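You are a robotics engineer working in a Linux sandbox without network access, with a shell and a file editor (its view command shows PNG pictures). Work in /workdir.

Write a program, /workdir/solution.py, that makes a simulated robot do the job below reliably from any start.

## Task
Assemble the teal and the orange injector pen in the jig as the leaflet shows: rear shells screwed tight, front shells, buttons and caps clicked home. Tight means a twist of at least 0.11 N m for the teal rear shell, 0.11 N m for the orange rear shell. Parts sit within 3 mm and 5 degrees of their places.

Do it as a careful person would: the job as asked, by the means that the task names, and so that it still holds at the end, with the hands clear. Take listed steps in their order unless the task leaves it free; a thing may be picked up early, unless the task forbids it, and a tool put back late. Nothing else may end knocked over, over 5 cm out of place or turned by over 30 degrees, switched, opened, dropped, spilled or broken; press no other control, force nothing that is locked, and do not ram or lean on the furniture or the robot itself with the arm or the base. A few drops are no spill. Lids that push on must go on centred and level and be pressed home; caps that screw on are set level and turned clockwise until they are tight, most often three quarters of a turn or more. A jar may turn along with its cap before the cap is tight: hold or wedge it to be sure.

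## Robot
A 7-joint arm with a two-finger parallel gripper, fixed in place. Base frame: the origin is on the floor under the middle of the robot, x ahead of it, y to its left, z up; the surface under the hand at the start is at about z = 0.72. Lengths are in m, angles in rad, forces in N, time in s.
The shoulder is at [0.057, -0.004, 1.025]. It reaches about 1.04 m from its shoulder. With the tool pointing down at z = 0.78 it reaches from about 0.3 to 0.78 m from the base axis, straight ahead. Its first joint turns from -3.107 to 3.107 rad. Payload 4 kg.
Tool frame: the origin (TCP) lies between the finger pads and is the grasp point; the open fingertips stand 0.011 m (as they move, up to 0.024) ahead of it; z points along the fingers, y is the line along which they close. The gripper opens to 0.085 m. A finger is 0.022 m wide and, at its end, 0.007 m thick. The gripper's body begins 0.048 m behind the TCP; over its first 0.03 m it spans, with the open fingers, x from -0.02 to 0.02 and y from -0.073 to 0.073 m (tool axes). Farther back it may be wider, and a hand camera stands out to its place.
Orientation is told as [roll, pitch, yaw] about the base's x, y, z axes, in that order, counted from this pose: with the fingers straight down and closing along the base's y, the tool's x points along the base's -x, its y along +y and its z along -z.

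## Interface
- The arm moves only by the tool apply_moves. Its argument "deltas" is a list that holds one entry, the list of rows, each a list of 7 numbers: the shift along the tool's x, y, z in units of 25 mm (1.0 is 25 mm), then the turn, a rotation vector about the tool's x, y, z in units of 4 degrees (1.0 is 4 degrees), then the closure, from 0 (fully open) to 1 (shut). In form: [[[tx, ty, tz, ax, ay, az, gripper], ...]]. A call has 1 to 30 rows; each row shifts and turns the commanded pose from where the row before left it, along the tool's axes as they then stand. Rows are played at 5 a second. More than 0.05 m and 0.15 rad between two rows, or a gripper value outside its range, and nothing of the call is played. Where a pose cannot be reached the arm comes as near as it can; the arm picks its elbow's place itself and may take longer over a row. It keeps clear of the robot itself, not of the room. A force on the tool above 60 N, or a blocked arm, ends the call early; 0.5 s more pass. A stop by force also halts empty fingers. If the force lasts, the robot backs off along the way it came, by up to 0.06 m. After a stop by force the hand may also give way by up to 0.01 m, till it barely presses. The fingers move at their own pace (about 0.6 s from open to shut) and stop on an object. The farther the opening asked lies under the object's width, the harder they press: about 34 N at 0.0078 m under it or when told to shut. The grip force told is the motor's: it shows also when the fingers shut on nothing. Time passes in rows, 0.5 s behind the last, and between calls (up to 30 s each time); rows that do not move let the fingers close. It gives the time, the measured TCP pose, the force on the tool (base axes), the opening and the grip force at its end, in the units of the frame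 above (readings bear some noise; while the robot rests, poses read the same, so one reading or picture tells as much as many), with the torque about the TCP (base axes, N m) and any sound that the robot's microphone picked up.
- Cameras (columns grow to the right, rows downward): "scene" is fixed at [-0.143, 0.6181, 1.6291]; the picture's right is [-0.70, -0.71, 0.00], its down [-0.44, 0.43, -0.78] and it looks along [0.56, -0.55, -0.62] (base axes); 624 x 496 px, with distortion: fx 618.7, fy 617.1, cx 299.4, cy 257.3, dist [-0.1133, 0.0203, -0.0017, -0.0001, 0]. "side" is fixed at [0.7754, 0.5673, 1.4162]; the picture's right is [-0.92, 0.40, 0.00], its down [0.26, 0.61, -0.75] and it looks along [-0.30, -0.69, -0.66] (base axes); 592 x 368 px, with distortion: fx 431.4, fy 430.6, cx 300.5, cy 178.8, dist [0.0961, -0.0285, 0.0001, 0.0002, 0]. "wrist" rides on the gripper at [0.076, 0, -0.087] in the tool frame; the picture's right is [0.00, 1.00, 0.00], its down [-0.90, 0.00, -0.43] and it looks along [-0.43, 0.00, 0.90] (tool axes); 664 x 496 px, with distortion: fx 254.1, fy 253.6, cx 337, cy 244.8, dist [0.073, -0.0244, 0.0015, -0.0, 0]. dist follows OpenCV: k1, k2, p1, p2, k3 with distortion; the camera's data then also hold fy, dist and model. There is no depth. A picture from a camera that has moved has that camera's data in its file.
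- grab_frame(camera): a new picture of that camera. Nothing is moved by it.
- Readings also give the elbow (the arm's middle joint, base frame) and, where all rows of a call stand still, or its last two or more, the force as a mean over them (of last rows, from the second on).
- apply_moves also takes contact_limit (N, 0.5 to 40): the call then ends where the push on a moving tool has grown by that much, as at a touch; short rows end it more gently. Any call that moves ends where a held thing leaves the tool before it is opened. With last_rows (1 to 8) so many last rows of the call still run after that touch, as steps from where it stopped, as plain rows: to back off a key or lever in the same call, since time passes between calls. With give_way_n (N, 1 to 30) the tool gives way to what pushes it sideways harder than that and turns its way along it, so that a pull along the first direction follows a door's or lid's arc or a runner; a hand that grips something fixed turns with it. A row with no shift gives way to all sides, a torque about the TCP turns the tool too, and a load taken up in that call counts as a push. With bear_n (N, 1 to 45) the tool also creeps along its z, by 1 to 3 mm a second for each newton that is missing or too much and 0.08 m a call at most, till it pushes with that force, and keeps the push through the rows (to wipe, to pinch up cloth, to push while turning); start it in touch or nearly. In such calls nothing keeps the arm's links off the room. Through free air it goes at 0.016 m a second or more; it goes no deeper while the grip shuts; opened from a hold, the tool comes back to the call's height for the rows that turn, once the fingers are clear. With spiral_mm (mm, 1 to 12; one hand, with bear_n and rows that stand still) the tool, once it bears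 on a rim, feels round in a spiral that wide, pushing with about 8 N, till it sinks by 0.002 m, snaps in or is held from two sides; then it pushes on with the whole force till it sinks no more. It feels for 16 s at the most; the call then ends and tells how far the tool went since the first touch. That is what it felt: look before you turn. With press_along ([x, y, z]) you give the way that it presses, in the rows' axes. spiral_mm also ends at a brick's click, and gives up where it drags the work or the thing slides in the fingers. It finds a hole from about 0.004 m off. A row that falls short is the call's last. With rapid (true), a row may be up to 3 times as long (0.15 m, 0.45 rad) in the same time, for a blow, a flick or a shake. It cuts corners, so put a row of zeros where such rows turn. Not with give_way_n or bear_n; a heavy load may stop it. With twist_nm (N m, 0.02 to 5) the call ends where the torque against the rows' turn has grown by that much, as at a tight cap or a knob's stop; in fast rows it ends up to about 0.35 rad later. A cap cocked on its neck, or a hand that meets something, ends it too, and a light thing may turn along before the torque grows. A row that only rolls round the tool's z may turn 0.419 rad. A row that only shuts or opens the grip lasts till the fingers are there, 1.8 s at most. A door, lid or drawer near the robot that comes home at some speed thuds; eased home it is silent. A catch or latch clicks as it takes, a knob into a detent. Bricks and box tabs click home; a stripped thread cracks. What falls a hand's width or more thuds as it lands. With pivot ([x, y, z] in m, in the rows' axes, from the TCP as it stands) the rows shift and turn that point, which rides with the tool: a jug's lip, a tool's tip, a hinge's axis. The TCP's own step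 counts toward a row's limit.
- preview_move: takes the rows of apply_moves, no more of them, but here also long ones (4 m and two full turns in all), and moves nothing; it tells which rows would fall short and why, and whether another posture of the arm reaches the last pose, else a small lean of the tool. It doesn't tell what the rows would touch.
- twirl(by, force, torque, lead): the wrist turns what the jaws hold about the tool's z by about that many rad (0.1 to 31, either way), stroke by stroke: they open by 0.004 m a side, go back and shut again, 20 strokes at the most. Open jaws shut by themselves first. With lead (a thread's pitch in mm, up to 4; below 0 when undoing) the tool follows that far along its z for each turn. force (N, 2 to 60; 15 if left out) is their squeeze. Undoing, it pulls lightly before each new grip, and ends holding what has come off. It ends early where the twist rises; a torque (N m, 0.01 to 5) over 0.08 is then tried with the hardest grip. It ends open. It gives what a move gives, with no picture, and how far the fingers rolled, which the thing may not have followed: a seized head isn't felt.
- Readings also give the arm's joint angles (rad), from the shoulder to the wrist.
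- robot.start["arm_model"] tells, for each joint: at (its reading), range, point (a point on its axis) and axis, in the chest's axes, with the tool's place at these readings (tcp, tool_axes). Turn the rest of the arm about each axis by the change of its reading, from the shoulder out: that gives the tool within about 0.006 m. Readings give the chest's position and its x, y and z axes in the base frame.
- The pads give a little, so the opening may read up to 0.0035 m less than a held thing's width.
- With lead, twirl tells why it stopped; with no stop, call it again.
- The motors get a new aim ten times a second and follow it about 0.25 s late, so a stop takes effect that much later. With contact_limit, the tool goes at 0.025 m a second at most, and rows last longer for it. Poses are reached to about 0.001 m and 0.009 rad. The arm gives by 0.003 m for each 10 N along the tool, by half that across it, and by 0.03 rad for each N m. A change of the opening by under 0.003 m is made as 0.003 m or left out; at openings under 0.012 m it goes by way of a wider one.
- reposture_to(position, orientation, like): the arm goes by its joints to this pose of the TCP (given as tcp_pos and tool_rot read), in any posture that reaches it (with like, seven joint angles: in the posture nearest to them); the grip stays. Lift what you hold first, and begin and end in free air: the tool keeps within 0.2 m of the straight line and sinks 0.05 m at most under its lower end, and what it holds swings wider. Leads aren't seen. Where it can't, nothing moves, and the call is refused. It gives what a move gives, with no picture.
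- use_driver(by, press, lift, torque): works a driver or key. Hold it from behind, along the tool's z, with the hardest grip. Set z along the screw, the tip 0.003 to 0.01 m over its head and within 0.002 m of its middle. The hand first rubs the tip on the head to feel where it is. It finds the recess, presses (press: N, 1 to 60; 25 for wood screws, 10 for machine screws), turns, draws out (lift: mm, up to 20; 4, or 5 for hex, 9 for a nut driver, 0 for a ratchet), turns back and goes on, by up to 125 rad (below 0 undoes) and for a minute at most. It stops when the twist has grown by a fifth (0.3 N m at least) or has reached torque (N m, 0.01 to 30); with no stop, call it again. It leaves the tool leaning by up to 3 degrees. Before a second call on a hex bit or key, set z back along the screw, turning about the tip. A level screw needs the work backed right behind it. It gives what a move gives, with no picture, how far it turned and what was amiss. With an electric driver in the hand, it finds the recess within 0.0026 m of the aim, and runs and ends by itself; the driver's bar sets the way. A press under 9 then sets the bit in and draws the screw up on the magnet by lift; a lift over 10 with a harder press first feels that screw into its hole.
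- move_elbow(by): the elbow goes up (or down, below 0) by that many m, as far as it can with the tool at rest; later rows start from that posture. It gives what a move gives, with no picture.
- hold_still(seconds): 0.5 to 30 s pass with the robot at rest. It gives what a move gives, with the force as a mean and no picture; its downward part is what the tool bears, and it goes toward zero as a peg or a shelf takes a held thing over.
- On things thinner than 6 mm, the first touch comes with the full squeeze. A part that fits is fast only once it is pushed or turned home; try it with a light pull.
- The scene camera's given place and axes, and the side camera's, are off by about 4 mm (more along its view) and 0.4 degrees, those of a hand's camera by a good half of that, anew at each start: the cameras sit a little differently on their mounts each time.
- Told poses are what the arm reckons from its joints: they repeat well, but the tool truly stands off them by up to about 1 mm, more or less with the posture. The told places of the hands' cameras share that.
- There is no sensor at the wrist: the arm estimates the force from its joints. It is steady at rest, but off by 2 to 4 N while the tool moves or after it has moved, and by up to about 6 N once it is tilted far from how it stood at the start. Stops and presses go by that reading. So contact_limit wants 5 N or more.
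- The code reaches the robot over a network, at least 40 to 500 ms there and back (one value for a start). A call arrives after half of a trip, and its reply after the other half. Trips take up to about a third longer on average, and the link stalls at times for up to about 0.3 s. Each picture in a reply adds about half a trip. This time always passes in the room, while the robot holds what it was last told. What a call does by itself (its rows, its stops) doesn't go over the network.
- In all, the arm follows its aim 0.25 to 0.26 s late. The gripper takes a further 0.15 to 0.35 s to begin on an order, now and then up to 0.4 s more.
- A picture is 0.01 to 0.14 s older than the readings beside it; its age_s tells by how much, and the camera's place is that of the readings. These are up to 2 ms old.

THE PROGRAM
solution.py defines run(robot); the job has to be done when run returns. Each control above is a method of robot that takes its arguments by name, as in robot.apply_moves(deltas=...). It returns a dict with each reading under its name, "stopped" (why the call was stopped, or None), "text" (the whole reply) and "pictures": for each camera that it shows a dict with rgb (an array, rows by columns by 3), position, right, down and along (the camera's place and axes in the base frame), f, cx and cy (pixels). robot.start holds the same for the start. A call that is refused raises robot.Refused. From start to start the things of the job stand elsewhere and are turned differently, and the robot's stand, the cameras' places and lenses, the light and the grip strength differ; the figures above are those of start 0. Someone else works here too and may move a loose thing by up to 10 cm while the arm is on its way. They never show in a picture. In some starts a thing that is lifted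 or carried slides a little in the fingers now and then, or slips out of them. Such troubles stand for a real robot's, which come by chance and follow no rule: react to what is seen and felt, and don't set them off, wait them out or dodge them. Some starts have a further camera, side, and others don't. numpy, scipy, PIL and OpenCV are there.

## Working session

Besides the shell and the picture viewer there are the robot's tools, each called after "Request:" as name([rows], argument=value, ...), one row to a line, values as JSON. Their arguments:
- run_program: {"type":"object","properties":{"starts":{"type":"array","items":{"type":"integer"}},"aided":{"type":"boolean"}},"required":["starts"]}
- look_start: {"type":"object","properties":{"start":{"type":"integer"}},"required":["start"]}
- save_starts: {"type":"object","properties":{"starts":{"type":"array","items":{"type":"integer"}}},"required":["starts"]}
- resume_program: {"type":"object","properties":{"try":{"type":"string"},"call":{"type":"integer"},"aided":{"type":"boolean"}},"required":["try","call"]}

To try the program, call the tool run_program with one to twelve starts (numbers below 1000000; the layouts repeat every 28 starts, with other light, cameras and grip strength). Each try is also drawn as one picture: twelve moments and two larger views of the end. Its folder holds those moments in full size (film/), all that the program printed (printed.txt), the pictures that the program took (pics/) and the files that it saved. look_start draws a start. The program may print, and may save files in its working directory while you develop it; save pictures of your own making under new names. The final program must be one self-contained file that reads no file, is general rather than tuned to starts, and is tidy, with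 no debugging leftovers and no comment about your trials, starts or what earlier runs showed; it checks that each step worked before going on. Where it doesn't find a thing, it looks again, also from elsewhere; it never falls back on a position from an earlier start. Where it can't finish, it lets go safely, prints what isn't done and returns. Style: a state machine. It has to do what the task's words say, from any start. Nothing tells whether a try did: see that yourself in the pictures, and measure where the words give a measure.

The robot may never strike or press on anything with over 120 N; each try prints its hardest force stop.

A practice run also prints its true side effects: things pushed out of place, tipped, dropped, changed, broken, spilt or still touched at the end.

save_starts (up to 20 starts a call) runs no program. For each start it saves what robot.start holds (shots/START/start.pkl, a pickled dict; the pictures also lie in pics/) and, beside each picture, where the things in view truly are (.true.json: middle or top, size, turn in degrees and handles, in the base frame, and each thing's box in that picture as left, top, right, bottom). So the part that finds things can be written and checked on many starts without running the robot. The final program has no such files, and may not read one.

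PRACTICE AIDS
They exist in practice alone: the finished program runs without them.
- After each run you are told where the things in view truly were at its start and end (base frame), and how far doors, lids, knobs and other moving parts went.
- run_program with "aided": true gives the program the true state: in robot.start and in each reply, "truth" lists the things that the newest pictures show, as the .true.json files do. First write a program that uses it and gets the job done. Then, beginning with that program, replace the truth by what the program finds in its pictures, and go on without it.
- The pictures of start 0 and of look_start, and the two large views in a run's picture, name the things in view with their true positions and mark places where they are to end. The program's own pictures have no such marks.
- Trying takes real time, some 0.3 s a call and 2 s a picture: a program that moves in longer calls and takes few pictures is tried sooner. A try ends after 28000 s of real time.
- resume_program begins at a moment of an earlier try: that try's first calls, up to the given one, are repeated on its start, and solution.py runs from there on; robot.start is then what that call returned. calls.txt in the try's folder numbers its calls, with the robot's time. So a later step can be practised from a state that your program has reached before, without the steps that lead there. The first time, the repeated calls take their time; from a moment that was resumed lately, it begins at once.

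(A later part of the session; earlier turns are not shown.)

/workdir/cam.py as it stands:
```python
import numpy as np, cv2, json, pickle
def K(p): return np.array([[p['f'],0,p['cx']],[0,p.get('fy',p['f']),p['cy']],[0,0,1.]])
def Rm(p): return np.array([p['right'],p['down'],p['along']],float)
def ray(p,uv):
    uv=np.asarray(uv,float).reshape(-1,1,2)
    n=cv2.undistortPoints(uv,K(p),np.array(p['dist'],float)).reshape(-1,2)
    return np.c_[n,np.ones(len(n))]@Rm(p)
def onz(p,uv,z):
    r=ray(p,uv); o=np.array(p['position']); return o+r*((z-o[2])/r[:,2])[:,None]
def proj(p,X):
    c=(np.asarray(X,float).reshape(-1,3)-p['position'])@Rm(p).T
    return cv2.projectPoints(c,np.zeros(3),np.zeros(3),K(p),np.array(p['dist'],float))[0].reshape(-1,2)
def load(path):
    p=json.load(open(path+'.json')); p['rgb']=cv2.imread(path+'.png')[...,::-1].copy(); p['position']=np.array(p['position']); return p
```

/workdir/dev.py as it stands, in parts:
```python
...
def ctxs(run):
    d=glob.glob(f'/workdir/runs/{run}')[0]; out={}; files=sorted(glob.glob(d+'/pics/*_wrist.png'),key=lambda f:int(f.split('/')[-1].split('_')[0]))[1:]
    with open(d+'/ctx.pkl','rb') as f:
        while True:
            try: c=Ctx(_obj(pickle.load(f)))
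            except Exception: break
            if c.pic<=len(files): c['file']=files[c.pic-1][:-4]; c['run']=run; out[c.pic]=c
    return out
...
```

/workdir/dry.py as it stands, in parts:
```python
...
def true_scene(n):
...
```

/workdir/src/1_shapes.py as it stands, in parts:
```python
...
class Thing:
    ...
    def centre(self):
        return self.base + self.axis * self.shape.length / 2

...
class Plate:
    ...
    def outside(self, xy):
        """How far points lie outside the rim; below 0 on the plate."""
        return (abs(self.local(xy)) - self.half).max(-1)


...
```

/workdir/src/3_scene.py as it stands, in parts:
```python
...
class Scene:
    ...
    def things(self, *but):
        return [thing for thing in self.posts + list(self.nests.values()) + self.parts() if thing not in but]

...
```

```bash
cd /workdir && ls runs | tail -30; for d in runs/017_start0 runs/017_start11 runs/017_start26 runs/017_start3; do stat -c '%w %y %n' $d/pics/000_wrist.png $d/printed.txt; ls -t $d/pics | head -1 | xargs -I{} stat -c '%y %n' $d/pics/{}; done; grep -v '^$' runs/017_start11/printed.txt | cut -c1-200 | sed -n 25,110p
```

```text
014_start14
014_start15
014_start16
014_start20
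014_start23
014_start24
014_start26
014_start3
014_start6
014_start7
015_start1
015_start2
015_start3
016_start0
016_start2
016_start7
017_start0
017_start1
017_start11
017_start15
017_start16
017_start20
017_start24
017_start26
017_start3
017_start6
018_start15
019_start15
020_start26
021_start11
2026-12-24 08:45:57.012000295 +0000 1970-01-01 00:00:00.000000000 +0000 runs/017_start0/pics/000_wrist.png
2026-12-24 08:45:56.992050813 +0000 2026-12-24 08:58:44.979786695 +0000 runs/017_start0/printed.txt
1970-01-01 00:00:00.000000000 +0000 runs/017_start0/pics/000_scene.json
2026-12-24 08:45:19.223582395 +0000 1970-01-01 00:00:00.000000000 +0000 runs/017_start11/pics/000_wrist.png
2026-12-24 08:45:19.199025724 +0000 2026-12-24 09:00:02.750217935 +0000 runs/017_start11/printed.txt
1970-01-01 00:00:00.000000000 +0000 runs/017_start11/pics/000_scene.json
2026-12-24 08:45:48.457905186 +0000 1970-01-01 00:00:00.000000000 +0000 runs/017_start26/pics/000_wrist.png
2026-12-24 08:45:48.431821569 +0000 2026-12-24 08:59:35.647784420 +0000 runs/017_start26/printed.txt
1970-01-01 00:00:00.000000000 +0000 runs/017_start26/pics/000_scene.json
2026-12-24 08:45:19.443130168 +0000 1970-01-01 00:00:00.000000000 +0000 runs/017_start3/pics/000_wrist.png
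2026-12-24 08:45:19.407927497 +0000 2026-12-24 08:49:20.110590779 +0000 runs/017_start3/printed.txt
1970-01-01 00:00:00.000000000 +0000 runs/017_start3/pics/000_scene.json
     spring [627.0, -360.0, 737.0] [0.0, 0.0, 1.0] (0.85, 0.44, 6.0)
     spring [823.0, 148.0, 737.0] [0.0, 0.0, 1.0] (0.86, 0.38, 4.3)
     plunger rod [720.0, -42.0, 749.0] [0.0, 0.0, 1.0] (0.76, 0.41, 4.9)
     plunger rod [679.0, 47.0, 761.0] [0.0, 0.0, 1.0] (0.48, 0.53, 4.1)
choose [call 117 t 156.9 cpu 39] ('nose cap', 'teal')
   plunger rod at [679.0, 47.0, 761.0] ax [0.0, 0.0, 1.0] -> [553.0, 8.0, 720.0] ax [0.0, 0.0, 1.0] tilt 0 base [0.0, 0.0, 61.0] room [12.0, 12.0] drop 0.0 pick [-0.0, 0.0, -0.0] place [-0.0, 0.0, -0.
approach [call 117 t 156.9 cpu 40] 
      call 118 t 184.2 rows 1 {} p [442.8, 461.3, 940.1] F [2.4, -0.9, 0.6] Mz 0.11 w 22.1 ff 0.1  
   pic 58 recognise plunger rod 0.54 (0.55, 0.52, 0.6) base [679.5, 47.3, 732.0] true-est [0.5, -0.3, 0.0] tilt 0 yaw 70.0
   pic 59 recognise plunger rod 0.58 (0.68, 0.5, 1.3) base [679.5, 47.2, 732.0] true-est [0.5, -0.2, 0.0] tilt 0 yaw 70.0
grasp [call 122 t 191.1 cpu 40] 
      call 123 t 193.3 rows 2 {'contact_limit': 10} p [679.8, 47.3, 793.3] F [2.1, -0.9, 0.7] Mz -0.04 w 22.1 ff 0.1  
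      call 124 t 194.5 rows 1 {} p [679.6, 47.2, 793.2] F [2.0, -1.5, 0.6] Mz 0.24 w 10.4 ff 36.2  
   pic 60 held seen-held [2.3, -0.1, -2.1] axis [-2.8, -0.0, 0.1] share 0.53 true-est [-0.5, -0.2, -0.0] tilt 0 yaw 70.0
carry [call 125 t 194.5 cpu 40] 
line_up [call 126 t 197.3 cpu 40] 
   pic 61 held seen-held [0.5, -0.2, -1.1] axis [0.4, -0.0, 0.0] share 0.54 true-est [0.1, 0.3, -0.8] tilt 0 yaw 67.0
   pic 62 held seen-held [0.2, -0.1, -1.6] axis [0.2, -0.0, 0.0] share 0.53 true-est [-0.4, 0.3, -0.4] tilt 0 yaw 67.0
insert [call 130 t 200.7 cpu 41] 
      call 131 t 201.8 rows 2 {'contact_limit': 8} p [552.8, 7.4, 781.1] F [0.5, 1.1, 4.9] Mz -0.08 w 10.4 ff 35.9  
release [call 131 t 201.8 cpu 41] 
      call 132 t 203.0 rows 1 {} p [552.7, 7.7, 778.9] F [1.4, 1.0, 1.0] Mz 0.02 w 22.1 ff 0.0  
check [call 133 t 204.2 cpu 41] 
   pic 63 recognise plunger rod 0.62 (0.87, 0.44, 1.0) base [552.4, 7.2, 720.0] true-est [0.6, -0.2, 0.0] tilt 0 yaw 67.0
choose [call 134 t 204.2 cpu 41] ('nose cap', 'teal')
   teal nose cap at [572.0, 120.0, 748.0] ax [0.0, 0.0, 1.0] -> [675.0, 40.0, 732.0] ax [0.0, 0.0, 1.0] tilt 0 base [0.0, 0.0, 44.0] room [12.0, 12.0] drop 0.0 pick [-0.0, 0.0, -0.0] place [-0.0, 0.0,
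approach [call 134 t 204.2 cpu 42] 
      call 135 t 206.4 rows 1 {} p [552.3, 7.9, 812.4] F [2.5, -0.6, 0.7] Mz 0.02 w 40.8 ff 0.0  
   pic 64 recognise teal nose cap 0.72 (0.76, 0.69, 0.8) base [571.8, 119.7, 732.0] true-est [0.2, 0.3, 0.0] tilt 0 yaw -58.0
   pic 65 recognise teal nose cap 0.70 (0.81, 0.61, 1.6) base [571.8, 119.5, 732.0] true-est [0.2, 0.5, 0.0] tilt 0 yaw -58.0
grasp [call 139 t 210.3 cpu 42] 
      call 140 t 212.1 rows 2 {'contact_limit': 10} p [571.1, 119.8, 776.2] F [1.5, -1.1, 0.8] Mz -0.05 w 40.8 ff 0.0  
      call 141 t 213.3 rows 1 {} p [571.1, 119.8, 776.2] F [1.4, -1.2, 0.8] Mz -0.06 w 28.3 ff 28.1  
   pic 66 held seen-held [-0.5, 0.3, 0.5] axis [-0.3, -0.0, 0.0] share 0.64 true-est [0.3, 0.1, 0.0] tilt 0 yaw -58.0
carry [call 142 t 213.3 cpu 42] 
line_up [call 143 t 216.1 cpu 42] 
   pic 67 held seen-held [-1.8, -0.0, 3.6] axis [-4.7, -0.0, 0.2] share 0.70 true-est [0.1, -0.3, -0.5] tilt 0 yaw -36.0
   pic 67 pen [674.6, 40.3] share 0.81 
   pic 68 held seen-held [-1.4, 0.1, 3.0] axis [-4.9, -0.0, 0.2] share 0.59 true-est [0.8, 0.0, -0.2] tilt 0 yaw -36.0
   pic 68 pen [674.7, 40.2] share 0.68 
insert [call 147 t 219.4 cpu 43] 
      call 148 t 221.1 rows 2 {'contact_limit': 8} p [674.6, 40.0, 776.4] F [2.2, -0.2, 4.7] Mz 0.05 w 28.3 ff 28.7  
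release [call 148 t 221.1 cpu 43] 
      call 149 t 222.3 rows 1 {} p [674.6, 39.9, 774.9] F [2.7, -0.2, 2.5] Mz 0.24 w 41.6 ff 0.1  
check [call 150 t 223.5 cpu 43] 
   pic 69 pen [674.8, 40.2] share 0.53 
   pic 69 recognise teal nose cap 0.59 (0.66, 0.52, 0.7) base [674.8, 40.2, 731.4] true-est [0.2, -0.2, 0.6] tilt 0 yaw -36.0
choose [call 151 t 223.5 cpu 43] ('nose cap', 'orange')
   teal syringe at [677.0, -44.0, 773.0] ax [0.0, 0.0, 1.0] -> [533.0, -82.0, 720.0] ax [0.0, 0.0, 1.0] tilt 0 base [0.0, 0.0, 79.0] room [12.0, 12.0] drop 0.0 pick [-0.0, 0.0, -0.0] place [-0.0, 0.0,
approach [call 151 t 223.5 cpu 43] 
      call 152 t 225.8 rows 1 {} p [674.4, 40.3, 796.7] F [2.4, -1.2, 1.1] Mz 0.04 w 32.5 ff 0.2  
   pic 70 recognise teal syringe 0.24 (0.32, 0.65, 0.3) base [677.5, -43.7, 732.0] true-est [0.5, -0.3, 0.0] tilt 0 yaw -35.0
   pic 71 recognise teal syringe 0.52 (0.41, 0.65, 0.5) base [677.4, -43.6, 732.0] true-est [0.6, -0.4, 0.0] tilt 0 yaw -35.0
grasp [call 156 t 230.1 cpu 44] 
      call 157 t 232.4 rows 2 {'contact_limit': 10} p [677.5, -43.5, 811.0] F [1.6, -0.7, 1.6] Mz 0.09 w 32.5 ff 0.1  
      call 158 t 233.7 rows 1 {} p [677.6, -43.5, 810.9] F [1.6, -0.6, 1.5] Mz 0.09 w 20.3 ff 28.3  
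   pic 72 held seen-held [0.1, 0.4, -0.7] axis [0.1, 0.0, 0.0] share 0.74 true-est [0.6, -0.6, -0.0] tilt 0 yaw -35.0
carry [call 159 t 233.7 cpu 44] 
line_up [call 160 t 236.6 cpu 44] 
   pic 73 held seen-held [0.3, 0.3, -0.2] axis [0.2, 0.0, 0.0] share 0.67 true-est [0.7, -0.7, -0.0] tilt 0 yaw -40.0
   pic 74 held seen-held [0.6, 0.4, -0.8] axis [0.0, 0.0, 0.0] share 0.67 true-est [0.4, -0.8, 0.4] tilt 0 yaw -40.0
insert [call 164 t 240.1 cpu 44] 
      call 165 t 241.2 rows 2 {'contact_limit': 8} p [533.0, -82.4, 799.0] F [2.7, -0.4, 3.6] Mz 0.28 w 20.3 ff 27.9  
release [call 165 t 241.2 cpu 44] 
      call 166 t 242.4 rows 1 {} p [532.8, -82.4, 797.6] F [4.0, 0.3, 1.0] Mz 0.04 w 32.5 ff 0.1  
check [call 167 t 243.6 cpu 44] 
   pic 75 recognise teal syringe 0.68 (0.8, 0.59, 0.6) base [532.6, -83.1, 720.0] true-est [0.4, 0.1, 0.0] tilt 0 yaw -40.0
choose [call 168 t 243.6 cpu 44] ('nose cap', 'orange')
   plunger rod at [720.0, -42.0, 749.0] ax [0.0, 0.0, 1.0] -> [468.0, -17.0, 720.0] ax [0.0, 0.0, 1.0] tilt 0 base [0.0, 0.0, 61.0] room [12.0, 12.0] drop 0.0 pick [-0.0, 0.0, -0.0] place [-0.0, 0.0, 
approach [call 168 t 243.6 cpu 45] 
      call 169 t 245.3 rows 1 {} p [532.7, -82.9, 835.4] F [2.6, -0.6, 0.6] Mz 0.06 w 22.4 ff 0.0  
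   pic 76 recognise plunger rod 0.63 (0.82, 0.48, 1.0) base [720.9, -41.8, 720.0] true-est [0.1, -0.2, 0.0] tilt 0 yaw 156.0
   pic 77 recognise plunger rod 0.66 (0.85, 0.51, 1.9) base [720.9, -41.8, 720.0] true-est [0.1, -0.2, 0.0] tilt 0 yaw 156.0
grasp [call 173 t 249.3 cpu 45] 
      call 174 t 251.5 rows 2 {'contact_limit': 10} p [721.3, -42.0, 780.3] F [1.8, -0.2, 1.1] Mz 0.14 w 22.4 ff 0.1  
      call 175 t 252.9 rows 1 {} p [721.4, -42.0, 780.7] F [1.8, -0.3, 1.3] Mz 0.13 w 9.9 ff 35.0  
   pic 78 held seen-held [0.4, 0.1, -0.8] axis [0.0, -0.0, -0.0] share 0.37 true-est [0.1, 0.0, -0.0] tilt 0 yaw 156.0
carry [call 176 t 252.9 cpu 45] 
line_up [call 177 t 256.4 cpu 45] 
   pic 79 held seen-held [0.1, 0.4, -0.0] axis [0.5, -0.0, 0.0] share 0.55 true-est [0.7, -0.1, 0.1] tilt 0 yaw 158.0
   pic 80 held seen-held [-0.1, 0.2, -0.0] axis [0.5, -0.0, 0.0] share 0.54 true-est [0.6, -0.1, -0.4] tilt 0 yaw 158.0
insert [call 181 t 259.9 cpu 46] 
      call 182 t 261.2 rows 2 {'contact_limit': 8} p [468.5, -18.0, 780.8] F [2.4, -0.2, 1.2] Mz 0.1 w 9.9 ff 35.8  stopped in row 2: the force on the tool changed by as much as was asked; the command
release [call 182 t 261.2 cpu 46] 
      call 183 t 262.4 rows 1 {} p [468.5, -18.0, 780.8] F [2.5, -0.2, 0.7] Mz 0.11 w 22.1 ff 0.0  
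check [call 184 t 263.6 cpu 46] 
```

```bash
cd /workdir && cat > t37.py <<'EOF'
from dry import *
for n in (6,15):
    S=true_scene(n)
    p=[p for p in S.loose if p.lying][0]
    print(n,p.centre,[(str(q),((q.centre-p.centre)*1e3).round().tolist()) for q in S.things(p) if np.linalg.norm((q.centre-p.centre)[:2])<.11],[round(float(pl.outside(p.centre[:2])),3) for pl in S.plates])
for run in ('017_start6','017_start15'):
    C=ctxs(run) if 0 else None
EOF
OMP_NUM_THREADS=1 timeout 500 python3 t37.py; grep -v '^$' runs/017_start15/printed.txt | cut -c1-220 | grep -n -A1 'choose' | sed -n 1,60p | grep -v '^--' | cut -c1-170 | tail -22;  grep -v '^$' runs/017_start15/printed.txt | cut -c1-220 | sed -n 8,30p; ls -la runs/017_start15 runs/017_start6 | head -30; df -h /workdir | tail -1
```

```text
6 [ 0.742 -0.224  0.729] [('tall tube', [-68.0, 3.0, 21.0]), ('socket', [-60.0, -57.0, 11.0]), ('orange rear shell', [-60.0, -57.0, 45.0])] [0.349, 0.044, 0.134]
15 [ 0.502 -0.15   0.729] [('low ring', [47.0, -47.0, 5.0]), ('orange nest', [73.0, 50.0, 11.0]), ('orange nose cap', [47.0, -47.0, 19.0])] [0.261, 0.028, 0.033]
228:choose [call 200 t 344.4 cpu 47] ('plunger rod', 'orange')
229-   orange safety cap at [443.0, -232.0, 731.0] ax [0.0, 0.0, 1.0] -> [443.0, -232.0, 720.0] ax [0.0, 0.0, 1.0] tilt 0 base [0.0, 0.0, 29.0] room [12.0, 12.0] drop 0.0
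248:choose [call 217 t 368.0 cpu 50] ('plunger rod', 'orange')
249-   orange safety cap at [443.0, -232.0, 731.0] ax [0.0, 0.0, 1.0] -> [443.0, -232.0, 720.0] ax [0.0, 0.0, 1.0] tilt 0 base [0.0, 0.0, 29.0] room [12.0, 12.0] drop 0.0
268:choose [call 234 t 391.6 cpu 52] ('plunger rod', 'orange')
269-   orange safety cap at [442.0, -233.0, 731.0] ax [0.0, 0.0, 1.0] -> [443.0, -232.0, 720.0] ax [0.0, 0.0, 1.0] tilt 0 base [0.0, 0.0, 29.0] room [12.0, 12.0] drop 0.0
288:choose [call 251 t 415.2 cpu 55] ('plunger rod', 'orange')
289-   orange safety cap at [443.0, -232.0, 731.0] ax [0.0, 0.0, 1.0] -> [443.0, -232.0, 720.0] ax [0.0, 0.0, 1.0] tilt 0 base [0.0, 0.0, 29.0] room [12.0, 12.0] drop 0.0
308:choose [call 268 t 439.4 cpu 58] ('plunger rod', 'orange')
309-   orange safety cap at [443.0, -233.0, 731.0] ax [0.0, 0.0, 1.0] -> [443.0, -232.0, 720.0] ax [0.0, 0.0, 1.0] tilt 0 base [0.0, 0.0, 29.0] room [12.0, 12.0] drop 0.0
328:choose [call 285 t 463.1 cpu 61] ('plunger rod', 'orange')
329-   orange safety cap at [442.0, -233.0, 731.0] ax [0.0, 0.0, 1.0] -> [443.0, -232.0, 720.0] ax [0.0, 0.0, 1.0] tilt 0 base [0.0, 0.0, 29.0] room [12.0, 12.0] drop 0.0
348:choose [call 302 t 487.0 cpu 64] ('plunger rod', 'orange')
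349-   orange safety cap at [443.0, -232.0, 731.0] ax [0.0, 0.0, 1.0] -> [443.0, -232.0, 720.0] ax [0.0, 0.0, 1.0] tilt 0 base [0.0, 0.0, 29.0] room [12.0, 12.0] drop 0.0
368:choose [call 319 t 511.6 cpu 67] ('plunger rod', 'orange')
369-   orange safety cap at [442.0, -233.0, 731.0] ax [0.0, 0.0, 1.0] -> [443.0, -232.0, 720.0] ax [0.0, 0.0, 1.0] tilt 0 base [0.0, 0.0, 29.0] room [12.0, 12.0] drop 0.0
388:choose [call 336 t 535.7 cpu 70] ('plunger rod', 'orange')
389-   orange safety cap at [442.0, -233.0, 731.0] ax [0.0, 0.0, 1.0] -> [443.0, -232.0, 720.0] ax [0.0, 0.0, 1.0] tilt 0 base [0.0, 0.0, 29.0] room [12.0, 12.0] drop 0.0
408:choose [call 353 t 559.4 cpu 73] ('plunger rod', 'orange')
409-   orange safety cap at [443.0, -232.0, 731.0] ax [0.0, 0.0, 1.0] -> [443.0, -232.0, 720.0] ax [0.0, 0.0, 1.0] tilt 0 base [0.0, 0.0, 29.0] room [12.0, 12.0] drop 0.0
428:choose [call 370 t 583.1 cpu 75] ('plunger rod', 'orange')
429-   orange safety cap at [443.0, -232.0, 731.0] ax [0.0, 0.0, 1.0] -> [443.0, -232.0, 720.0] ax [0.0, 0.0, 1.0] tilt 0 base [0.0, 0.0, 29.0] room [12.0, 12.0] drop 0.0
     teal safety cap [531.0, 137.0, 743.0] [0.0, 0.0, 1.0] (0.82, 0.68, 6.8)
     orange syringe [462.0, -311.0, 761.0] [0.0, 0.0, 1.0] (0.88, 0.57, 4.8)
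     orange rear shell [662.0, -327.0, 774.0] [0.0, 0.0, 1.0] (0.81, 0.62, 7.3)
     teal trigger button [454.0, 266.0, 740.0] [0.0, 0.0, 1.0] (0.92, 0.53, 5.8)
     teal rear shell [593.0, 257.0, 774.0] [0.0, 0.0, 1.0] (0.78, 0.61, 5.8)
     teal syringe [468.0, 75.0, 761.0] [0.0, 0.0, 1.0] (0.86, 0.53, 4.5)
     orange front shell [600.0, -321.0, 767.0] [0.0, 0.0, 1.0] (0.75, 0.59, 7.1)
     teal nose cap [469.0, 137.0, 748.0] [0.0, 0.0, 1.0] (0.7, 0.56, 5.7)
     teal front shell [531.0, 257.0, 767.0] [0.0, 0.0, 1.0] (0.72, 0.54, 6.5)
     plunger rod [502.0, -150.0, 729.0] [1.0, -0.01, 0.01] (0.93, 0.5, 6.6)
     plunger rod [436.0, -33.0, 749.0] [0.0, 0.0, 1.0] (0.85, 0.43, 6.4)
     spring [644.0, -5.0, 737.0] [0.0, 0.0, 1.0] (0.79, 0.43, 6.4)
     spring [736.0, 263.0, 737.0] [0.0, 0.0, 1.0] (0.86, 0.37, 5.7)
choose [call 39 t 71.8 cpu 29] ('nose cap', 'teal')
   teal nose cap at [469.0, 137.0, 748.0] ax [0.0, 0.0, 1.0] -> [575.0, -10.0, 732.0] ax [0.0, 0.0, 1.0] tilt 0 base [0.0, 0.0, 45.0] room [12.0, 12.0] drop 0.0 pick [-0.0, 0.0, 0.52] place [-0.0, 0.0, -0.0]
approach [call 39 t 71.8 cpu 30] 
      call 40 t 101.6 rows 1 {} p [509.6, 387.7, 940.0] F [0.5, -0.9, -0.9] Mz -0.15 w 41.6 ff 0.0  
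   pic 20 recognise teal nose cap 0.69 (0.79, 0.59, 0.9) base [469.3, 136.4, 732.0] true-est [-0.3, -0.4, 0.0] tilt 0 yaw -90.0
   pic 21 recognise teal nose cap 0.66 (0.78, 0.57, 1.7) base [469.4, 136.5, 732.0] true-est [-0.4, -0.5, 0.0] tilt 0 yaw -90.0
grasp [call 44 t 107.9 cpu 31] 
      call 45 t 110.2 rows 2 {'contact_limit': 10} p [469.5, 137.0, 776.6] F [1.5, -1.0, -0.3] Mz -0.04 w 41.6 ff 0.1  
      call 46 t 112.2 rows 1 {} p [469.5, 136.9, 776.9] F [1.1, -0.9, -0.3] Mz -0.03 w 27.9 ff 34.4  
   pic 22 held seen-held [-0.1, 0.0, 0.2] axis [-0.4, 0.0, 0.0] share 0.59 true-est [-0.3, -0.6, 0.0] tilt 0 yaw -90.0
runs/017_start15:
total 10124
drwxr-xr-x  4 agent agent    4096 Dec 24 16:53 .
drwxr-xr-x 45 agent agent    4096 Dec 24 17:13 ..
-rw-r--r--  1 agent agent  515308 Jan  1  1970 calls.txt
-rw-r--r--  1 agent agent 8000000 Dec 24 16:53 ctx.pkl
drwxr-xr-x  2 agent agent    4096 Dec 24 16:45 film
-rw-r--r--  1 agent agent 1127393 Jan  1  1970 film.png
drwxr-xr-x  2 agent agent  483328 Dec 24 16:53 pics
-rw-r--r--  1 agent agent  136943 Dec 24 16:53 printed.txt
-rw-r--r--  1 agent agent   73755 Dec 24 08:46 solution.py

runs/017_start6:
total 10248
drwxr-xr-x  4 agent agent    4096 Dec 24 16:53 .
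drwxr-xr-x 45 agent agent    4096 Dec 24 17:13 ..
-rw-r--r--  1 agent agent  564302 Jan  1  1970 calls.txt
-rw-r--r--  1 agent agent 8000000 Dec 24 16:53 ctx.pkl
drwxr-xr-x  2 agent agent    4096 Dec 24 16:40 film
-rw-r--r--  1 agent agent 1171624 Jan  1  1970 film.png
drwxr-xr-x  2 agent agent  520192 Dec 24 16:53 pics
-rw-r--r--  1 agent agent  131369 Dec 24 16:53 printed.txt
-rw-r--r--  1 agent agent   73755 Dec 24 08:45 solution.py
/dev/vda        252G  3.0G   79G   4% /
```

```bash
cd /workdir && cat reg.py scan.py; ls shots | head -40 | tr '\n' ' '; cat data.py
```

```text
from dev import *
from multiprocessing import Pool
def views_of(key):
    if key[:3]=='014':
        n=int(key.split('start')[1]); return [view_of(p) for p in survey(n)[1:]],n
    C=ctxs(key); S=[c for c in C.values() if c.state=='survey'][:19]
    return [c.view(False,np.zeros(6)) for c in S],int(key.split('start')[1])
def one(key):
    cv2.setNumThreads(1); t0=time.process_time(); views,n=views_of(key); S=Scene()
    if not S.lay_out(views): return f'{key} NO LAYOUT'
    S.take_stock(views); S.map_clutter(views); out=[]; T=true_things(truth(n))
    def match(p): return [t for t in T if (t.kind,t.colour)==(p.kind,p.colour) and np.linalg.norm(t.centre-p.centre)<.006 and (t.tilt>45)==(abs(p.axis[2])<.5) and p.axis[2]>-.5]
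    for t in T:
        if not any(t in match(p) for p in S.loose):
            u=Thing(t.kind,t.colour,t.base.copy(),UP.copy()); r=S.rate(u,views,[v.without(S.posts+list(S.nests.values())) for v in views],[]); out.append(f'MISS {t} {np.round(t.centre*1e3)} would {r:.2f} {u.dbg}')
    out+=[f'FALSE {p} {np.round(p.centre*1e3)} {np.round(p.axis,1)} {p.score:.2f} {p.dbg}' for p in S.loose if not match(p)]
    good=[p for p in S.loose if match(p)]; low=min(good,key=lambda p:p.score); err=max(good,key=lambda p:np.linalg.norm(match(p)[0].centre-p.centre))
    fal=[(s,p) for s,p in S.rated if not match(p) and not any(overlap(p,q) for q in good)]; f=max(fal,key=lambda r:r[0]) if fal else None
    pickle.dump(S.clutter,open(f'v/clut{n%28}.pkl','wb'))
    return f"{key} {time.process_time()-t0:.0f}s low {low} {low.score:.2f} err {err} {np.linalg.norm(match(err)[0].centre-err.centre)*1e3:.1f} false {f and (round(f[0],2),str(f[1]),np.round(f[1].centre*1e3).tolist())} "+' '.join('\n     '+o for o in out)
if __name__=='__main__':
    keys=[d[5:] for a in sys.argv[1:] for d in sorted(glob.glob('runs/'+a))]
    with Pool(2) as P:
        for r in P.imap(one,keys): print(r.replace('np.float64',''),flush=True)
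import re,sys,glob,numpy as np
for d in sorted(glob.glob('runs/'+sys.argv[1]+'*')):
    L=[l for l in open(d+'/printed.txt') if l.strip()]; out=[]
    for i,l in enumerate(L):
        m=re.search(r'true-est \[([^\]]*)\] tilt (\d+)',l)
        if m and (' held ' in l or 'recognise' in l):
            e=np.array(eval(m.group(1)))
            if np.abs(e).max()>2.2 or (' held ' in l and int(m.group(2))>2): out.append(l.strip()[:170])
    print(d,len(out)); [print('   ',o) for o in out[:int(sys.argv[2]) if len(sys.argv)>2 else 4]]
0 1 10 11 12 13 14 15 16 17 18 19 2 20 21 22 23 24 25 26 27 3 4 5 6 7 8 9 import glob,json,pickle,numpy as np
from cam import load
STARTS=[1,3,6,7,11,14,15,16,20,23,24,26]
KIND={'nose cap':'nose','front shell':'front','labelled syringe':'syringe','plunger rod':'rod','drive spring':'spring','rear shell':'rear','trigger button':'button','safety cap':'safety'}
def split(name):
    w=name.split(' ',1)
    return (KIND[w[1]],w[0]) if w[0] in('teal','orange') else (KIND.get(name),None)
def truth(n):
    out=[]
    for f in sorted(glob.glob(f'shots/{n%28}/pics/*.true.json')):
        for t in json.load(open(f))['things']:
            if not any(o['name']==t['name'] and np.allclose(o['centre'],t['centre'],atol=.003) for o in out): out.append(t)
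    return out
def survey(n,run='014'):
    return [load(f[:-4]) for f in sorted(glob.glob(f'runs/{run}_start{n}/pics/*_wrist.png'))]
```

```bash
cd /workdir && ls exp*.py; cat exp5.py; cat exp4.py; grep -v '^$' runs/021_start11/printed.txt | cut -c1-230 | head -70
```

```text
exp1.py
exp2.py
exp3.py
exp4.py
exp5.py

def run(robot):
    j = Job(_Robot(robot)); _T['job'] = j; arm = j.arm; arm.aim_opening = 0.041; j.todo = [('rear shell', 'teal')]
    c = np.array([0.6748, 0.0403, 0.]); d, b = np.linalg.norm(c), np.arctan2(c[1], c[0]); arm.look(np.zeros(6))
    P = lambda z, h: pose_of((d, b, z, 0, 0, h))
    arm.go(raised(arm.aim, 0.02)); arm.grip(0.023)
    arm.go([P(0.935, h) for h in np.linspace(stance_of(arm.pose[None])[0, 5], 2.6, 9)])
    for force, sweep in ((12, 5.2), (25, 5.2), (25, 5.2), (25, 5.2), (38, 2.0)):
        arm.feel(P(0.893, 2.6), 6); print('touch', arm.pose[2, 3])
        arm.grip(0.0)
        arm.bear(arm.rolled(sweep), force, **({'twist_nm': 0.5} if force > 30 else {}))
        arm.grip(0.023)
        arm.play([raised(arm.aim, 0.004)])
        arm.play(arm.rolled(2.6 - stance_of(arm.aim[None])[0, 5]) * 1 if False else arm.rolled(stance_of(arm.aim[None])[0, 5] - 2.6))
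        arm.go(P(arm.aim[2, 3], 2.6))
    arm.feel(P(0.893, 2.6), 6); print('touch', arm.pose[2, 3])
    arm.go(P(0.95, 2.6))
    print('\n' * 3000)

def run(robot):
    j = Job(_Robot(robot)); _T['job'] = j; arm = j.arm; arm.aim_opening = 0.041
    c = np.array([0.5745, 0.14, 0.]); R = arm.pose[:3, :3]
    arm.go(frame(R, c + (0, 0, 0.85))); arm.grip(0.0)
    arm.heard = ''
    arm.feel(frame(R, c + (0, 0, 0.825)), 8); print('touch', arm.pose[2, 3], arm.opening)
    for f in (15, 25, 35):
        arm.bear([], f); print('bear', f, arm.heard, arm.pose[2, 3])
    arm.go(frame(R, c + (0, 0, 0.85)))
    arm.feel(frame(R, c + (0, 0, 0.825)), 8); print('touch', arm.pose[2, 3], arm.opening)
    arm.go(frame(R, c + (0, 0, 0.85)))
    print('\n' * 3000)
      call 3 t 499.9 rows 1 {} p [674.5, 39.9, 940.7] F [2.6, 0.3, -0.2] Mz 0.07 w 22.9 ff 0.1  
      call 5 t 506.7 rows 2 {'contact_limit': 6} p [675.3, 39.8, 904.5] F [2.5, -0.8, 1.4] Mz 0.01 w 22.9 ff 0.0  stopped in row 2: the force on the tool changed by as much as was asked; the commanded pose now lies on the ro
touch 0.9045
      call 6 t 508.6 rows 1 {} p [674.8, 40.2, 904.9] F [1.3, -0.3, 2.2] Mz 0.03 w 15.6 ff 32.9  
      call 7 t 518.6 rows 21 {'bear_n': 12} p [674.7, 39.7, 902.7] F [1.7, -0.2, 12.8] Mz 0.01 w 15.6 ff 33.2  
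      probe rear z 0.845 yaw 14.0 front -83.0 rel 97.0 tilt 0
      call 9 t 521.4 rows 1 {} p [675.0, 40.0, 902.5] F [2.0, -1.3, 1.8] Mz 0.09 w 23.7 ff 0.6  
      call 10 t 522.2 rows 1 {} p [674.4, 39.9, 906.3] F [1.5, -1.1, -0.4] Mz -0.06 w 23.7 ff 0.0  
      call 13 t 530.2 rows 2 {'contact_limit': 6} p [675.2, 40.4, 902.8] F [1.5, -0.2, 1.7] Mz 0.03 w 23.7 ff 0.2  stopped in row 2: the force on the tool changed by as much as was asked; the commanded pose now lies on the ro
touch 0.9028
      call 14 t 531.6 rows 1 {} p [674.1, 40.5, 903.4] F [1.6, -0.2, 3.4] Mz -0.1 w 15.6 ff 35.4  
      call 15 t 541.6 rows 21 {'bear_n': 25} p [676.1, 39.6, 900.8] F [0.7, -1.7, 24.0] Mz 0.05 w 15.6 ff 35.8  
      probe rear z 0.843 yaw 78.0 front -91.0 rel 169.0 tilt 1
      call 17 t 544.5 rows 1 {} p [675.8, 39.2, 901.3] F [2.9, -1.0, -0.3] Mz 0.01 w 23.1 ff 0.0  
      call 18 t 545.3 rows 1 {} p [674.5, 41.3, 901.1] F [2.9, -1.5, -0.4] Mz 0.24 w 23.1 ff 0.7  
      call 21 t 553.2 rows 2 {'contact_limit': 6} p [674.4, 41.3, 900.9] F [0.7, -1.6, 2.1] Mz 0.03 w 23.1 ff 0.1  stopped in row 2: the force on the tool changed by as much as was asked; the commanded pose now lies on the ro
touch 0.9009
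      call 22 t 554.8 rows 1 {} p [673.5, 41.1, 901.5] F [0.3, -0.9, 3.1] Mz -0.04 w 15.6 ff 35.6  
      call 23 t 565.0 rows 21 {'bear_n': 25} p [675.2, 40.7, 899.0] F [0.5, -1.7, 25.2] Mz 0.24 w 15.6 ff 35.7  
      probe rear z 0.841 yaw 140.0 front -99.0 rel -121.0 tilt 1
      call 25 t 568.1 rows 1 {} p [674.1, 40.4, 899.8] F [1.6, -1.0, 1.0] Mz 0.15 w 23.1 ff 0.0  
      call 26 t 568.9 rows 1 {} p [673.6, 41.1, 902.0] F [2.7, -1.4, -0.1] Mz -0.18 w 23.1 ff 0.1  
      call 29 t 576.8 rows 2 {'contact_limit': 6} p [674.5, 40.6, 899.3] F [2.5, -1.3, 2.4] Mz 0.0 w 23.7 ff 0.4  stopped in row 2: the force on the tool changed by as much as was asked; the commanded pose now lies on the ro
touch 0.8993
      call 30 t 579.1 rows 1 {} p [674.5, 40.7, 900.2] F [2.9, -1.1, 3.2] Mz -0.01 w 15.6 ff 36.4  
      call 31 t 589.1 rows 21 {'bear_n': 25} p [675.9, 40.3, 897.9] F [1.1, -0.1, 24.3] Mz 0.01 w 15.6 ff 36.3  
      probe rear z 0.84 yaw -158.0 front 170.0 rel 32.0 tilt 1
      call 33 t 592.0 rows 1 {} p [675.3, 39.7, 898.4] F [1.8, -0.1, 0.6] Mz -0.02 w 23.1 ff 0.1  
      call 34 t 592.8 rows 1 {} p [674.8, 40.7, 899.7] F [1.7, 0.1, 1.5] Mz 0.08 w 23.1 ff 0.0  
      call 37 t 600.8 rows 2 {'contact_limit': 6} p [674.5, 40.9, 898.4] F [1.5, -1.8, 1.6] Mz -0.02 w 23.1 ff 0.3  stopped in row 2: the force on the tool changed by as much as was asked; the commanded pose now lies on the ro
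touch 0.8984
      call 38 t 602.0 rows 1 {} p [674.2, 41.2, 898.7] F [1.5, -1.9, 2.9] Mz 0.07 w 15.6 ff 35.8  
      call 39 t 608.4 rows 13 {'bear_n': 38, 'twist_nm': 0.5} p [675.5, 41.5, 897.8] F [0.6, -2.1, 38.2] Mz -0.05 w 15.6 ff 36.4  
      probe rear z 0.84 yaw 88.0 front 64.0 rel 24.0 tilt 0
      call 41 t 611.2 rows 1 {} p [674.4, 40.8, 898.4] F [0.4, -0.6, 1.0] Mz -0.06 w 23.7 ff 0.0  
      call 42 t 612.0 rows 1 {} p [673.2, 41.4, 899.4] F [1.0, -1.2, 0.4] Mz -0.06 w 23.1 ff 0.1  
      call 45 t 617.1 rows 2 {'contact_limit': 6} p [674.5, 40.7, 898.4] F [1.0, -1.0, 3.3] Mz -0.02 w 23.7 ff 0.4  stopped in row 2: the force on the tool changed by as much as was asked; the commanded pose now lies on the ro
touch 0.8984
```

```bash
cd /workdir && grep -v '^$' runs/020_start26/printed.txt | cut -c1-230 | head -40; for s in 0 11 26; do grep -v '^$' runs/017_start$s/printed.txt | grep -A2 '^check' | grep recognise | cut -c1-140 | head -20; done
```

```text
      call 2 t 207.1 rows 1 {} p [573.8, 140.3, 849.5] F [0.1, 0.8, 0.8] Mz 0.11 w 0.0 ff 16.6  
      call 3 t 208.9 rows 2 {'contact_limit': 8} p [574.4, 141.0, 831.2] F [-0.3, 0.9, 4.8] Mz 0.14 w 0.0 ff 17.6  stopped in row 2: the force on the tool changed by as much as was asked; the commanded pose now lies on the ro
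touch 0.8312 0.0
      call 4 t 211.1 rows 8 {'bear_n': 15} p [575.8, 141.0, 830.8] F [-1.3, 0.7, 14.1] Mz 0.18 w 0.0 ff 17.8  
bear 15  0.8321
      call 6 t 214.3 rows 8 {'bear_n': 25} p [576.4, 141.2, 829.3] F [-5.6, 0.1, 25.2] Mz 0.15 w 0.0 ff 17.8 snap 
bear 25 snap 0.832
      call 8 t 217.4 rows 8 {'bear_n': 35} p [575.7, 141.3, 829.4] F [-8.4, -0.9, 35.2] Mz 0.16 w 0.0 ff 18.2  
bear 35 snap 0.832
      call 11 t 221.6 rows 2 {'contact_limit': 8} p [575.1, 140.3, 830.1] F [-0.6, 0.0, 3.5] Mz 0.07 w 0.0 ff 17.7  stopped in row 2: the force on the tool changed by as much as was asked; the commanded pose now lies on the ro
touch 0.8301 0.0
   pic 25 recognise teal nose cap 0.57 (0.71, 0.46, 0.6) base [624.8, -9.3, 731.5] true-est [1.2, 0.3, 0.5] tilt 0 yaw -123.0
   pic 31 recognise teal syringe 0.69 (0.8, 0.59, 0.6) base [436.9, -117.8, 720.0] true-est [0.1, -0.2, 0.0] tilt 0 yaw -165.0
   pic 37 recognise orange nose cap 0.57 (0.68, 0.48, 0.7) base [625.0, -99.3, 731.2] true-est [1.0, -0.7, 0.8] tilt 0 yaw -95.0
   pic 43 recognise teal front shell 0.56 (0.56, 0.55, 0.5) base [624.5, -9.3, 737.2] true-est [-0.5, -0.7, -1.2] tilt 0 yaw -134.0
   pic 49 recognise orange front shell 0.61 (0.71, 0.51, 0.5) base [624.7, -99.2, 737.4] true-est [-0.7, -0.8, -1.4] tilt 0 yaw -85.0
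   pic 55 recognise teal syringe 0.00 (0.0, 0.54, 0.0) base [624.5, -9.5, 738.7] true-est [0.5, -0.5, 0.3] tilt 1 yaw -150.0
   pic 61 recognise orange syringe 0.00 (0.0, 0.41, 0.0) base [624.8, -99.5, 738.3] true-est [0.2, -1.5, 0.7] tilt 0 yaw -19.0
   pic 67 recognise plunger rod 0.53 (0.8, 0.35, 0.5) base [624.6, -9.4, 803.2] true-est [0.4, -0.6, -0.2] tilt 0 yaw -54.0
   pic 73 recognise plunger rod 0.52 (0.77, 0.39, 0.4) base [625.3, -99.8, 803.2] true-est [-0.3, -0.2, -0.2] tilt 0 yaw 50.0
   pic 79 recognise spring 0.39 (0.67, 0.34, 0.3) base [624.7, -9.4, 836.2] true-est [1.3, 0.4, -0.2] tilt 0 yaw 149.0
   pic 85 recognise spring 0.47 (0.73, 0.44, 0.4) base [625.2, -99.7, 837.2] true-est [-0.2, -0.3, -1.2] tilt 0 yaw -101.0
   pic 91 recognise teal rear shell 0.66 (0.71, 0.62, 0.5) base [625.0, -9.0, 803.8] true-est [-0.0, 0.0, 0.2] tilt 0 yaw -81.0
   pic 99 recognise orange rear shell 0.62 (0.67, 0.58, 0.4) base [625.7, -99.6, 804.3] true-est [0.3, -0.4, -0.3] tilt 0 yaw -27.0
   pic 107 recognise teal trigger button 0.32 (0.71, 0.65, 0.2) base [624.9, -9.0, 874.5] true-est [0.1, 0.0, 0.5] tilt 0 yaw -133.0
   pic 113 recognise orange trigger button 0.34 (0.71, 0.63, 0.3) base [624.4, -99.2, 874.6] true-est [0.6, -0.8, 0.4] tilt 0 yaw -161.0
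   pic 119 recognise teal safety cap 0.28 (0.49, 0.4, 0.3) base [625.0, -9.3, 874.9] true-est [0.0, -0.7, 0.1] tilt 0 yaw -89.0
   pic 125 recognise orange safety cap 0.28 (0.52, 0.38, 0.3) base [624.7, -99.0, 874.9] true-est [0.3, -1.0, 0.1] tilt 0 yaw -110.0
   pic 63 recognise plunger rod 0.62 (0.87, 0.44, 1.0) base [552.4, 7.2, 720.0] true-est [0.6, -0.2, 0.0] tilt 0 yaw 67.0
   pic 69 recognise teal nose cap 0.59 (0.66, 0.52, 0.7) base [674.8, 40.2, 731.4] true-est [0.2, -0.2, 0.6] tilt 0 yaw -36.0
   pic 75 recognise teal syringe 0.68 (0.8, 0.59, 0.6) base [532.6, -83.1, 720.0] true-est [0.4, 0.1, 0.0] tilt 0 yaw -40.0
   pic 81 recognise plunger rod 0.62 (0.87, 0.44, 1.0) base [468.1, -18.0, 720.0] true-est [-0.1, -0.0, 0.0] tilt 0 yaw 158.0
   pic 87 recognise orange nose cap 0.56 (0.68, 0.46, 0.6) base [674.6, -49.8, 731.7] true-est [0.4, -1.2, 0.3] tilt 0 yaw -62.0
   pic 93 recognise teal front shell 0.59 (0.59, 0.6, 0.5) base [674.1, 40.1, 737.6] true-est [-0.1, -0.1, -1.6] tilt 0 yaw -73.0
   pic 99 recognise orange front shell 0.54 (0.55, 0.52, 0.4) base [674.2, -49.9, 737.7] true-est [-0.2, -0.1, -1.7] tilt 0 yaw -56.0
   pic 105 recognise teal syringe 0.00 (0.0, 0.36, 0.0) base [674.3, 40.0, 738.6] true-est [0.7, -1.0, 0.4] tilt 0 yaw -27.0
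   pic 111 recognise orange syringe 0.00 (0.0, 0.55, 0.0) base [674.3, -49.8, 739.4] true-est [-0.3, -0.2, -0.4] tilt 0 yaw -158.0
   pic 117 recognise plunger rod 0.61 (0.8, 0.46, 0.4) base [674.4, 39.8, 802.1] true-est [0.6, 0.2, 0.9] tilt 0 yaw 69.0
   pic 123 recognise plunger rod 0.59 (0.82, 0.42, 0.5) base [674.3, -49.8, 803.1] true-est [0.7, -0.2, -0.1] tilt 0 yaw 156.0
   pic 129 recognise spring 0.00 (0.01, 0.37, 0.0) base [674.2, 39.8, 836.0] true-est [0.8, -0.8, 0.0] tilt 0 yaw 161.0
   pic 135 recognise spring 0.28 (0.61, 0.43, 0.3) base [674.4, -49.8, 834.7] true-est [0.6, -0.2, 1.3] tilt 0 yaw 128.0
   pic 141 recognise teal rear shell 0.65 (0.69, 0.62, 0.5) base [674.7, 40.2, 803.5] true-est [0.3, -0.2, 0.5] tilt 0 yaw -49.0
   pic 149 recognise orange rear shell 0.43 (0.47, 0.39, 0.5) base [675.1, -49.9, 801.8] true-est [0.9, -1.1, 2.2] tilt 0 yaw -15.0
   pic 157 recognise teal trigger button 0.29 (0.63, 0.65, 0.2) base [674.8, 40.7, 874.5] true-est [0.2, 0.3, 0.5] tilt 0 yaw 175.0
   pic 163 recognise orange trigger button 0.29 (0.7, 0.65, 0.2) base [674.7, -49.6, 874.3] true-est [0.3, -0.4, 0.7] tilt 0 yaw 25.0
   pic 169 recognise teal safety cap 0.11 (0.41, 0.29, 0.2) base [674.8, 40.8, 874.8] true-est [0.2, 0.2, 0.2] tilt 0 yaw -98.0
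   pic 175 recognise orange safety cap 0.24 (0.51, 0.4, 0.3) base [674.9, -49.5, 874.7] true-est [0.1, -0.5, 0.3] tilt 0 yaw -95.0
   pic 25 recognise spring 0.63 (0.79, 0.51, 1.0) base [427.7, 163.9, 720.0] true-est [0.3, -2.9, 0.0] tilt 0 yaw -91.0
   pic 31 recognise teal nose cap 0.57 (0.71, 0.45, 0.6) base [575.3, 140.6, 732.3] true-est [-0.3, -0.6, -0.3] tilt 0 yaw -94.0
   pic 37 recognise spring 0.69 (0.88, 0.54, 1.0) base [382.1, -241.8, 720.0] true-est [-1.1, -0.2, 0.0] tilt 0 yaw -49.0
   pic 43 recognise orange nose cap 0.58 (0.69, 0.5, 0.6) base [575.3, 50.5, 732.2] true-est [-0.3, -0.5, -0.2] tilt 0 yaw -60.0
   pic 49 recognise teal front shell 0.58 (0.58, 0.58, 0.5) base [574.6, 140.8, 737.7] true-est [-0.6, 0.2, -0.7] tilt 0 yaw -91.0
   pic 55 recognise orange front shell 0.61 (0.76, 0.49, 0.5) base [574.8, 50.8, 737.5] true-est [-0.8, 0.2, -0.5] tilt 0 yaw -39.0
   pic 61 recognise teal syringe 0.00 (0.0, 0.58, 0.0) base [574.5, 140.9, 739.5] true-est [-0.5, 0.1, 0.5] tilt 0 yaw 176.0
   pic 67 recognise orange syringe 0.00 (0.0, 0.64, 0.0) base [574.8, 51.0, 739.6] true-est [-0.8, 0.0, 0.4] tilt 1 yaw -56.0
   pic 73 recognise plunger rod 0.61 (0.81, 0.45, 0.5) base [574.5, 141.0, 803.9] true-est [-0.5, -1.0, 0.1] tilt 0 yaw -13.0
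   pic 79 recognise plunger rod 0.54 (0.82, 0.36, 0.5) base [575.0, 51.0, 803.9] true-est [-1.0, 0.0, 0.1] tilt 0 yaw 30.0
   pic 85 recognise spring 0.55 (0.73, 0.54, 0.4) base [574.6, 140.9, 837.3] true-est [0.4, -0.9, -0.3] tilt 0 yaw -80.0
   pic 91 recognise spring 0.39 (0.73, 0.43, 0.3) base [575.2, 50.9, 835.5] true-est [0.8, -0.9, 1.5] tilt 0 yaw -41.0
   pic 97 recognise teal rear shell 0.68 (0.72, 0.64, 0.5) base [574.9, 141.0, 804.8] true-est [-0.9, -0.0, 1.2] tilt 0 yaw -70.0
   pic 105 recognise orange rear shell 0.69 (0.78, 0.6, 0.5) base [574.9, 50.3, 805.8] true-est [0.1, -0.3, 0.2] tilt 0 yaw -10.0
   pic 113 recognise teal trigger button 0.27 (0.49, 0.57, 0.3) base [575.0, 141.3, 875.5] true-est [-0.0, -0.3, 0.5] tilt 0 yaw -105.0
   pic 119 recognise orange trigger button 0.27 (0.71, 0.44, 0.2) base [575.4, 50.4, 875.3] true-est [-0.4, -0.4, -0.3] tilt 0 yaw 93.0
   pic 125 recognise teal safety cap 0.31 (0.53, 0.38, 0.3) base [574.4, 140.7, 876.5] true-est [-0.4, -0.7, -0.5] tilt 0 yaw -61.0
   pic 131 recognise orange safety cap 0.26 (0.51, 0.37, 0.3) base [575.2, 50.4, 875.1] true-est [-1.2, -0.4, -0.1] tilt 0 yaw -36.0
```

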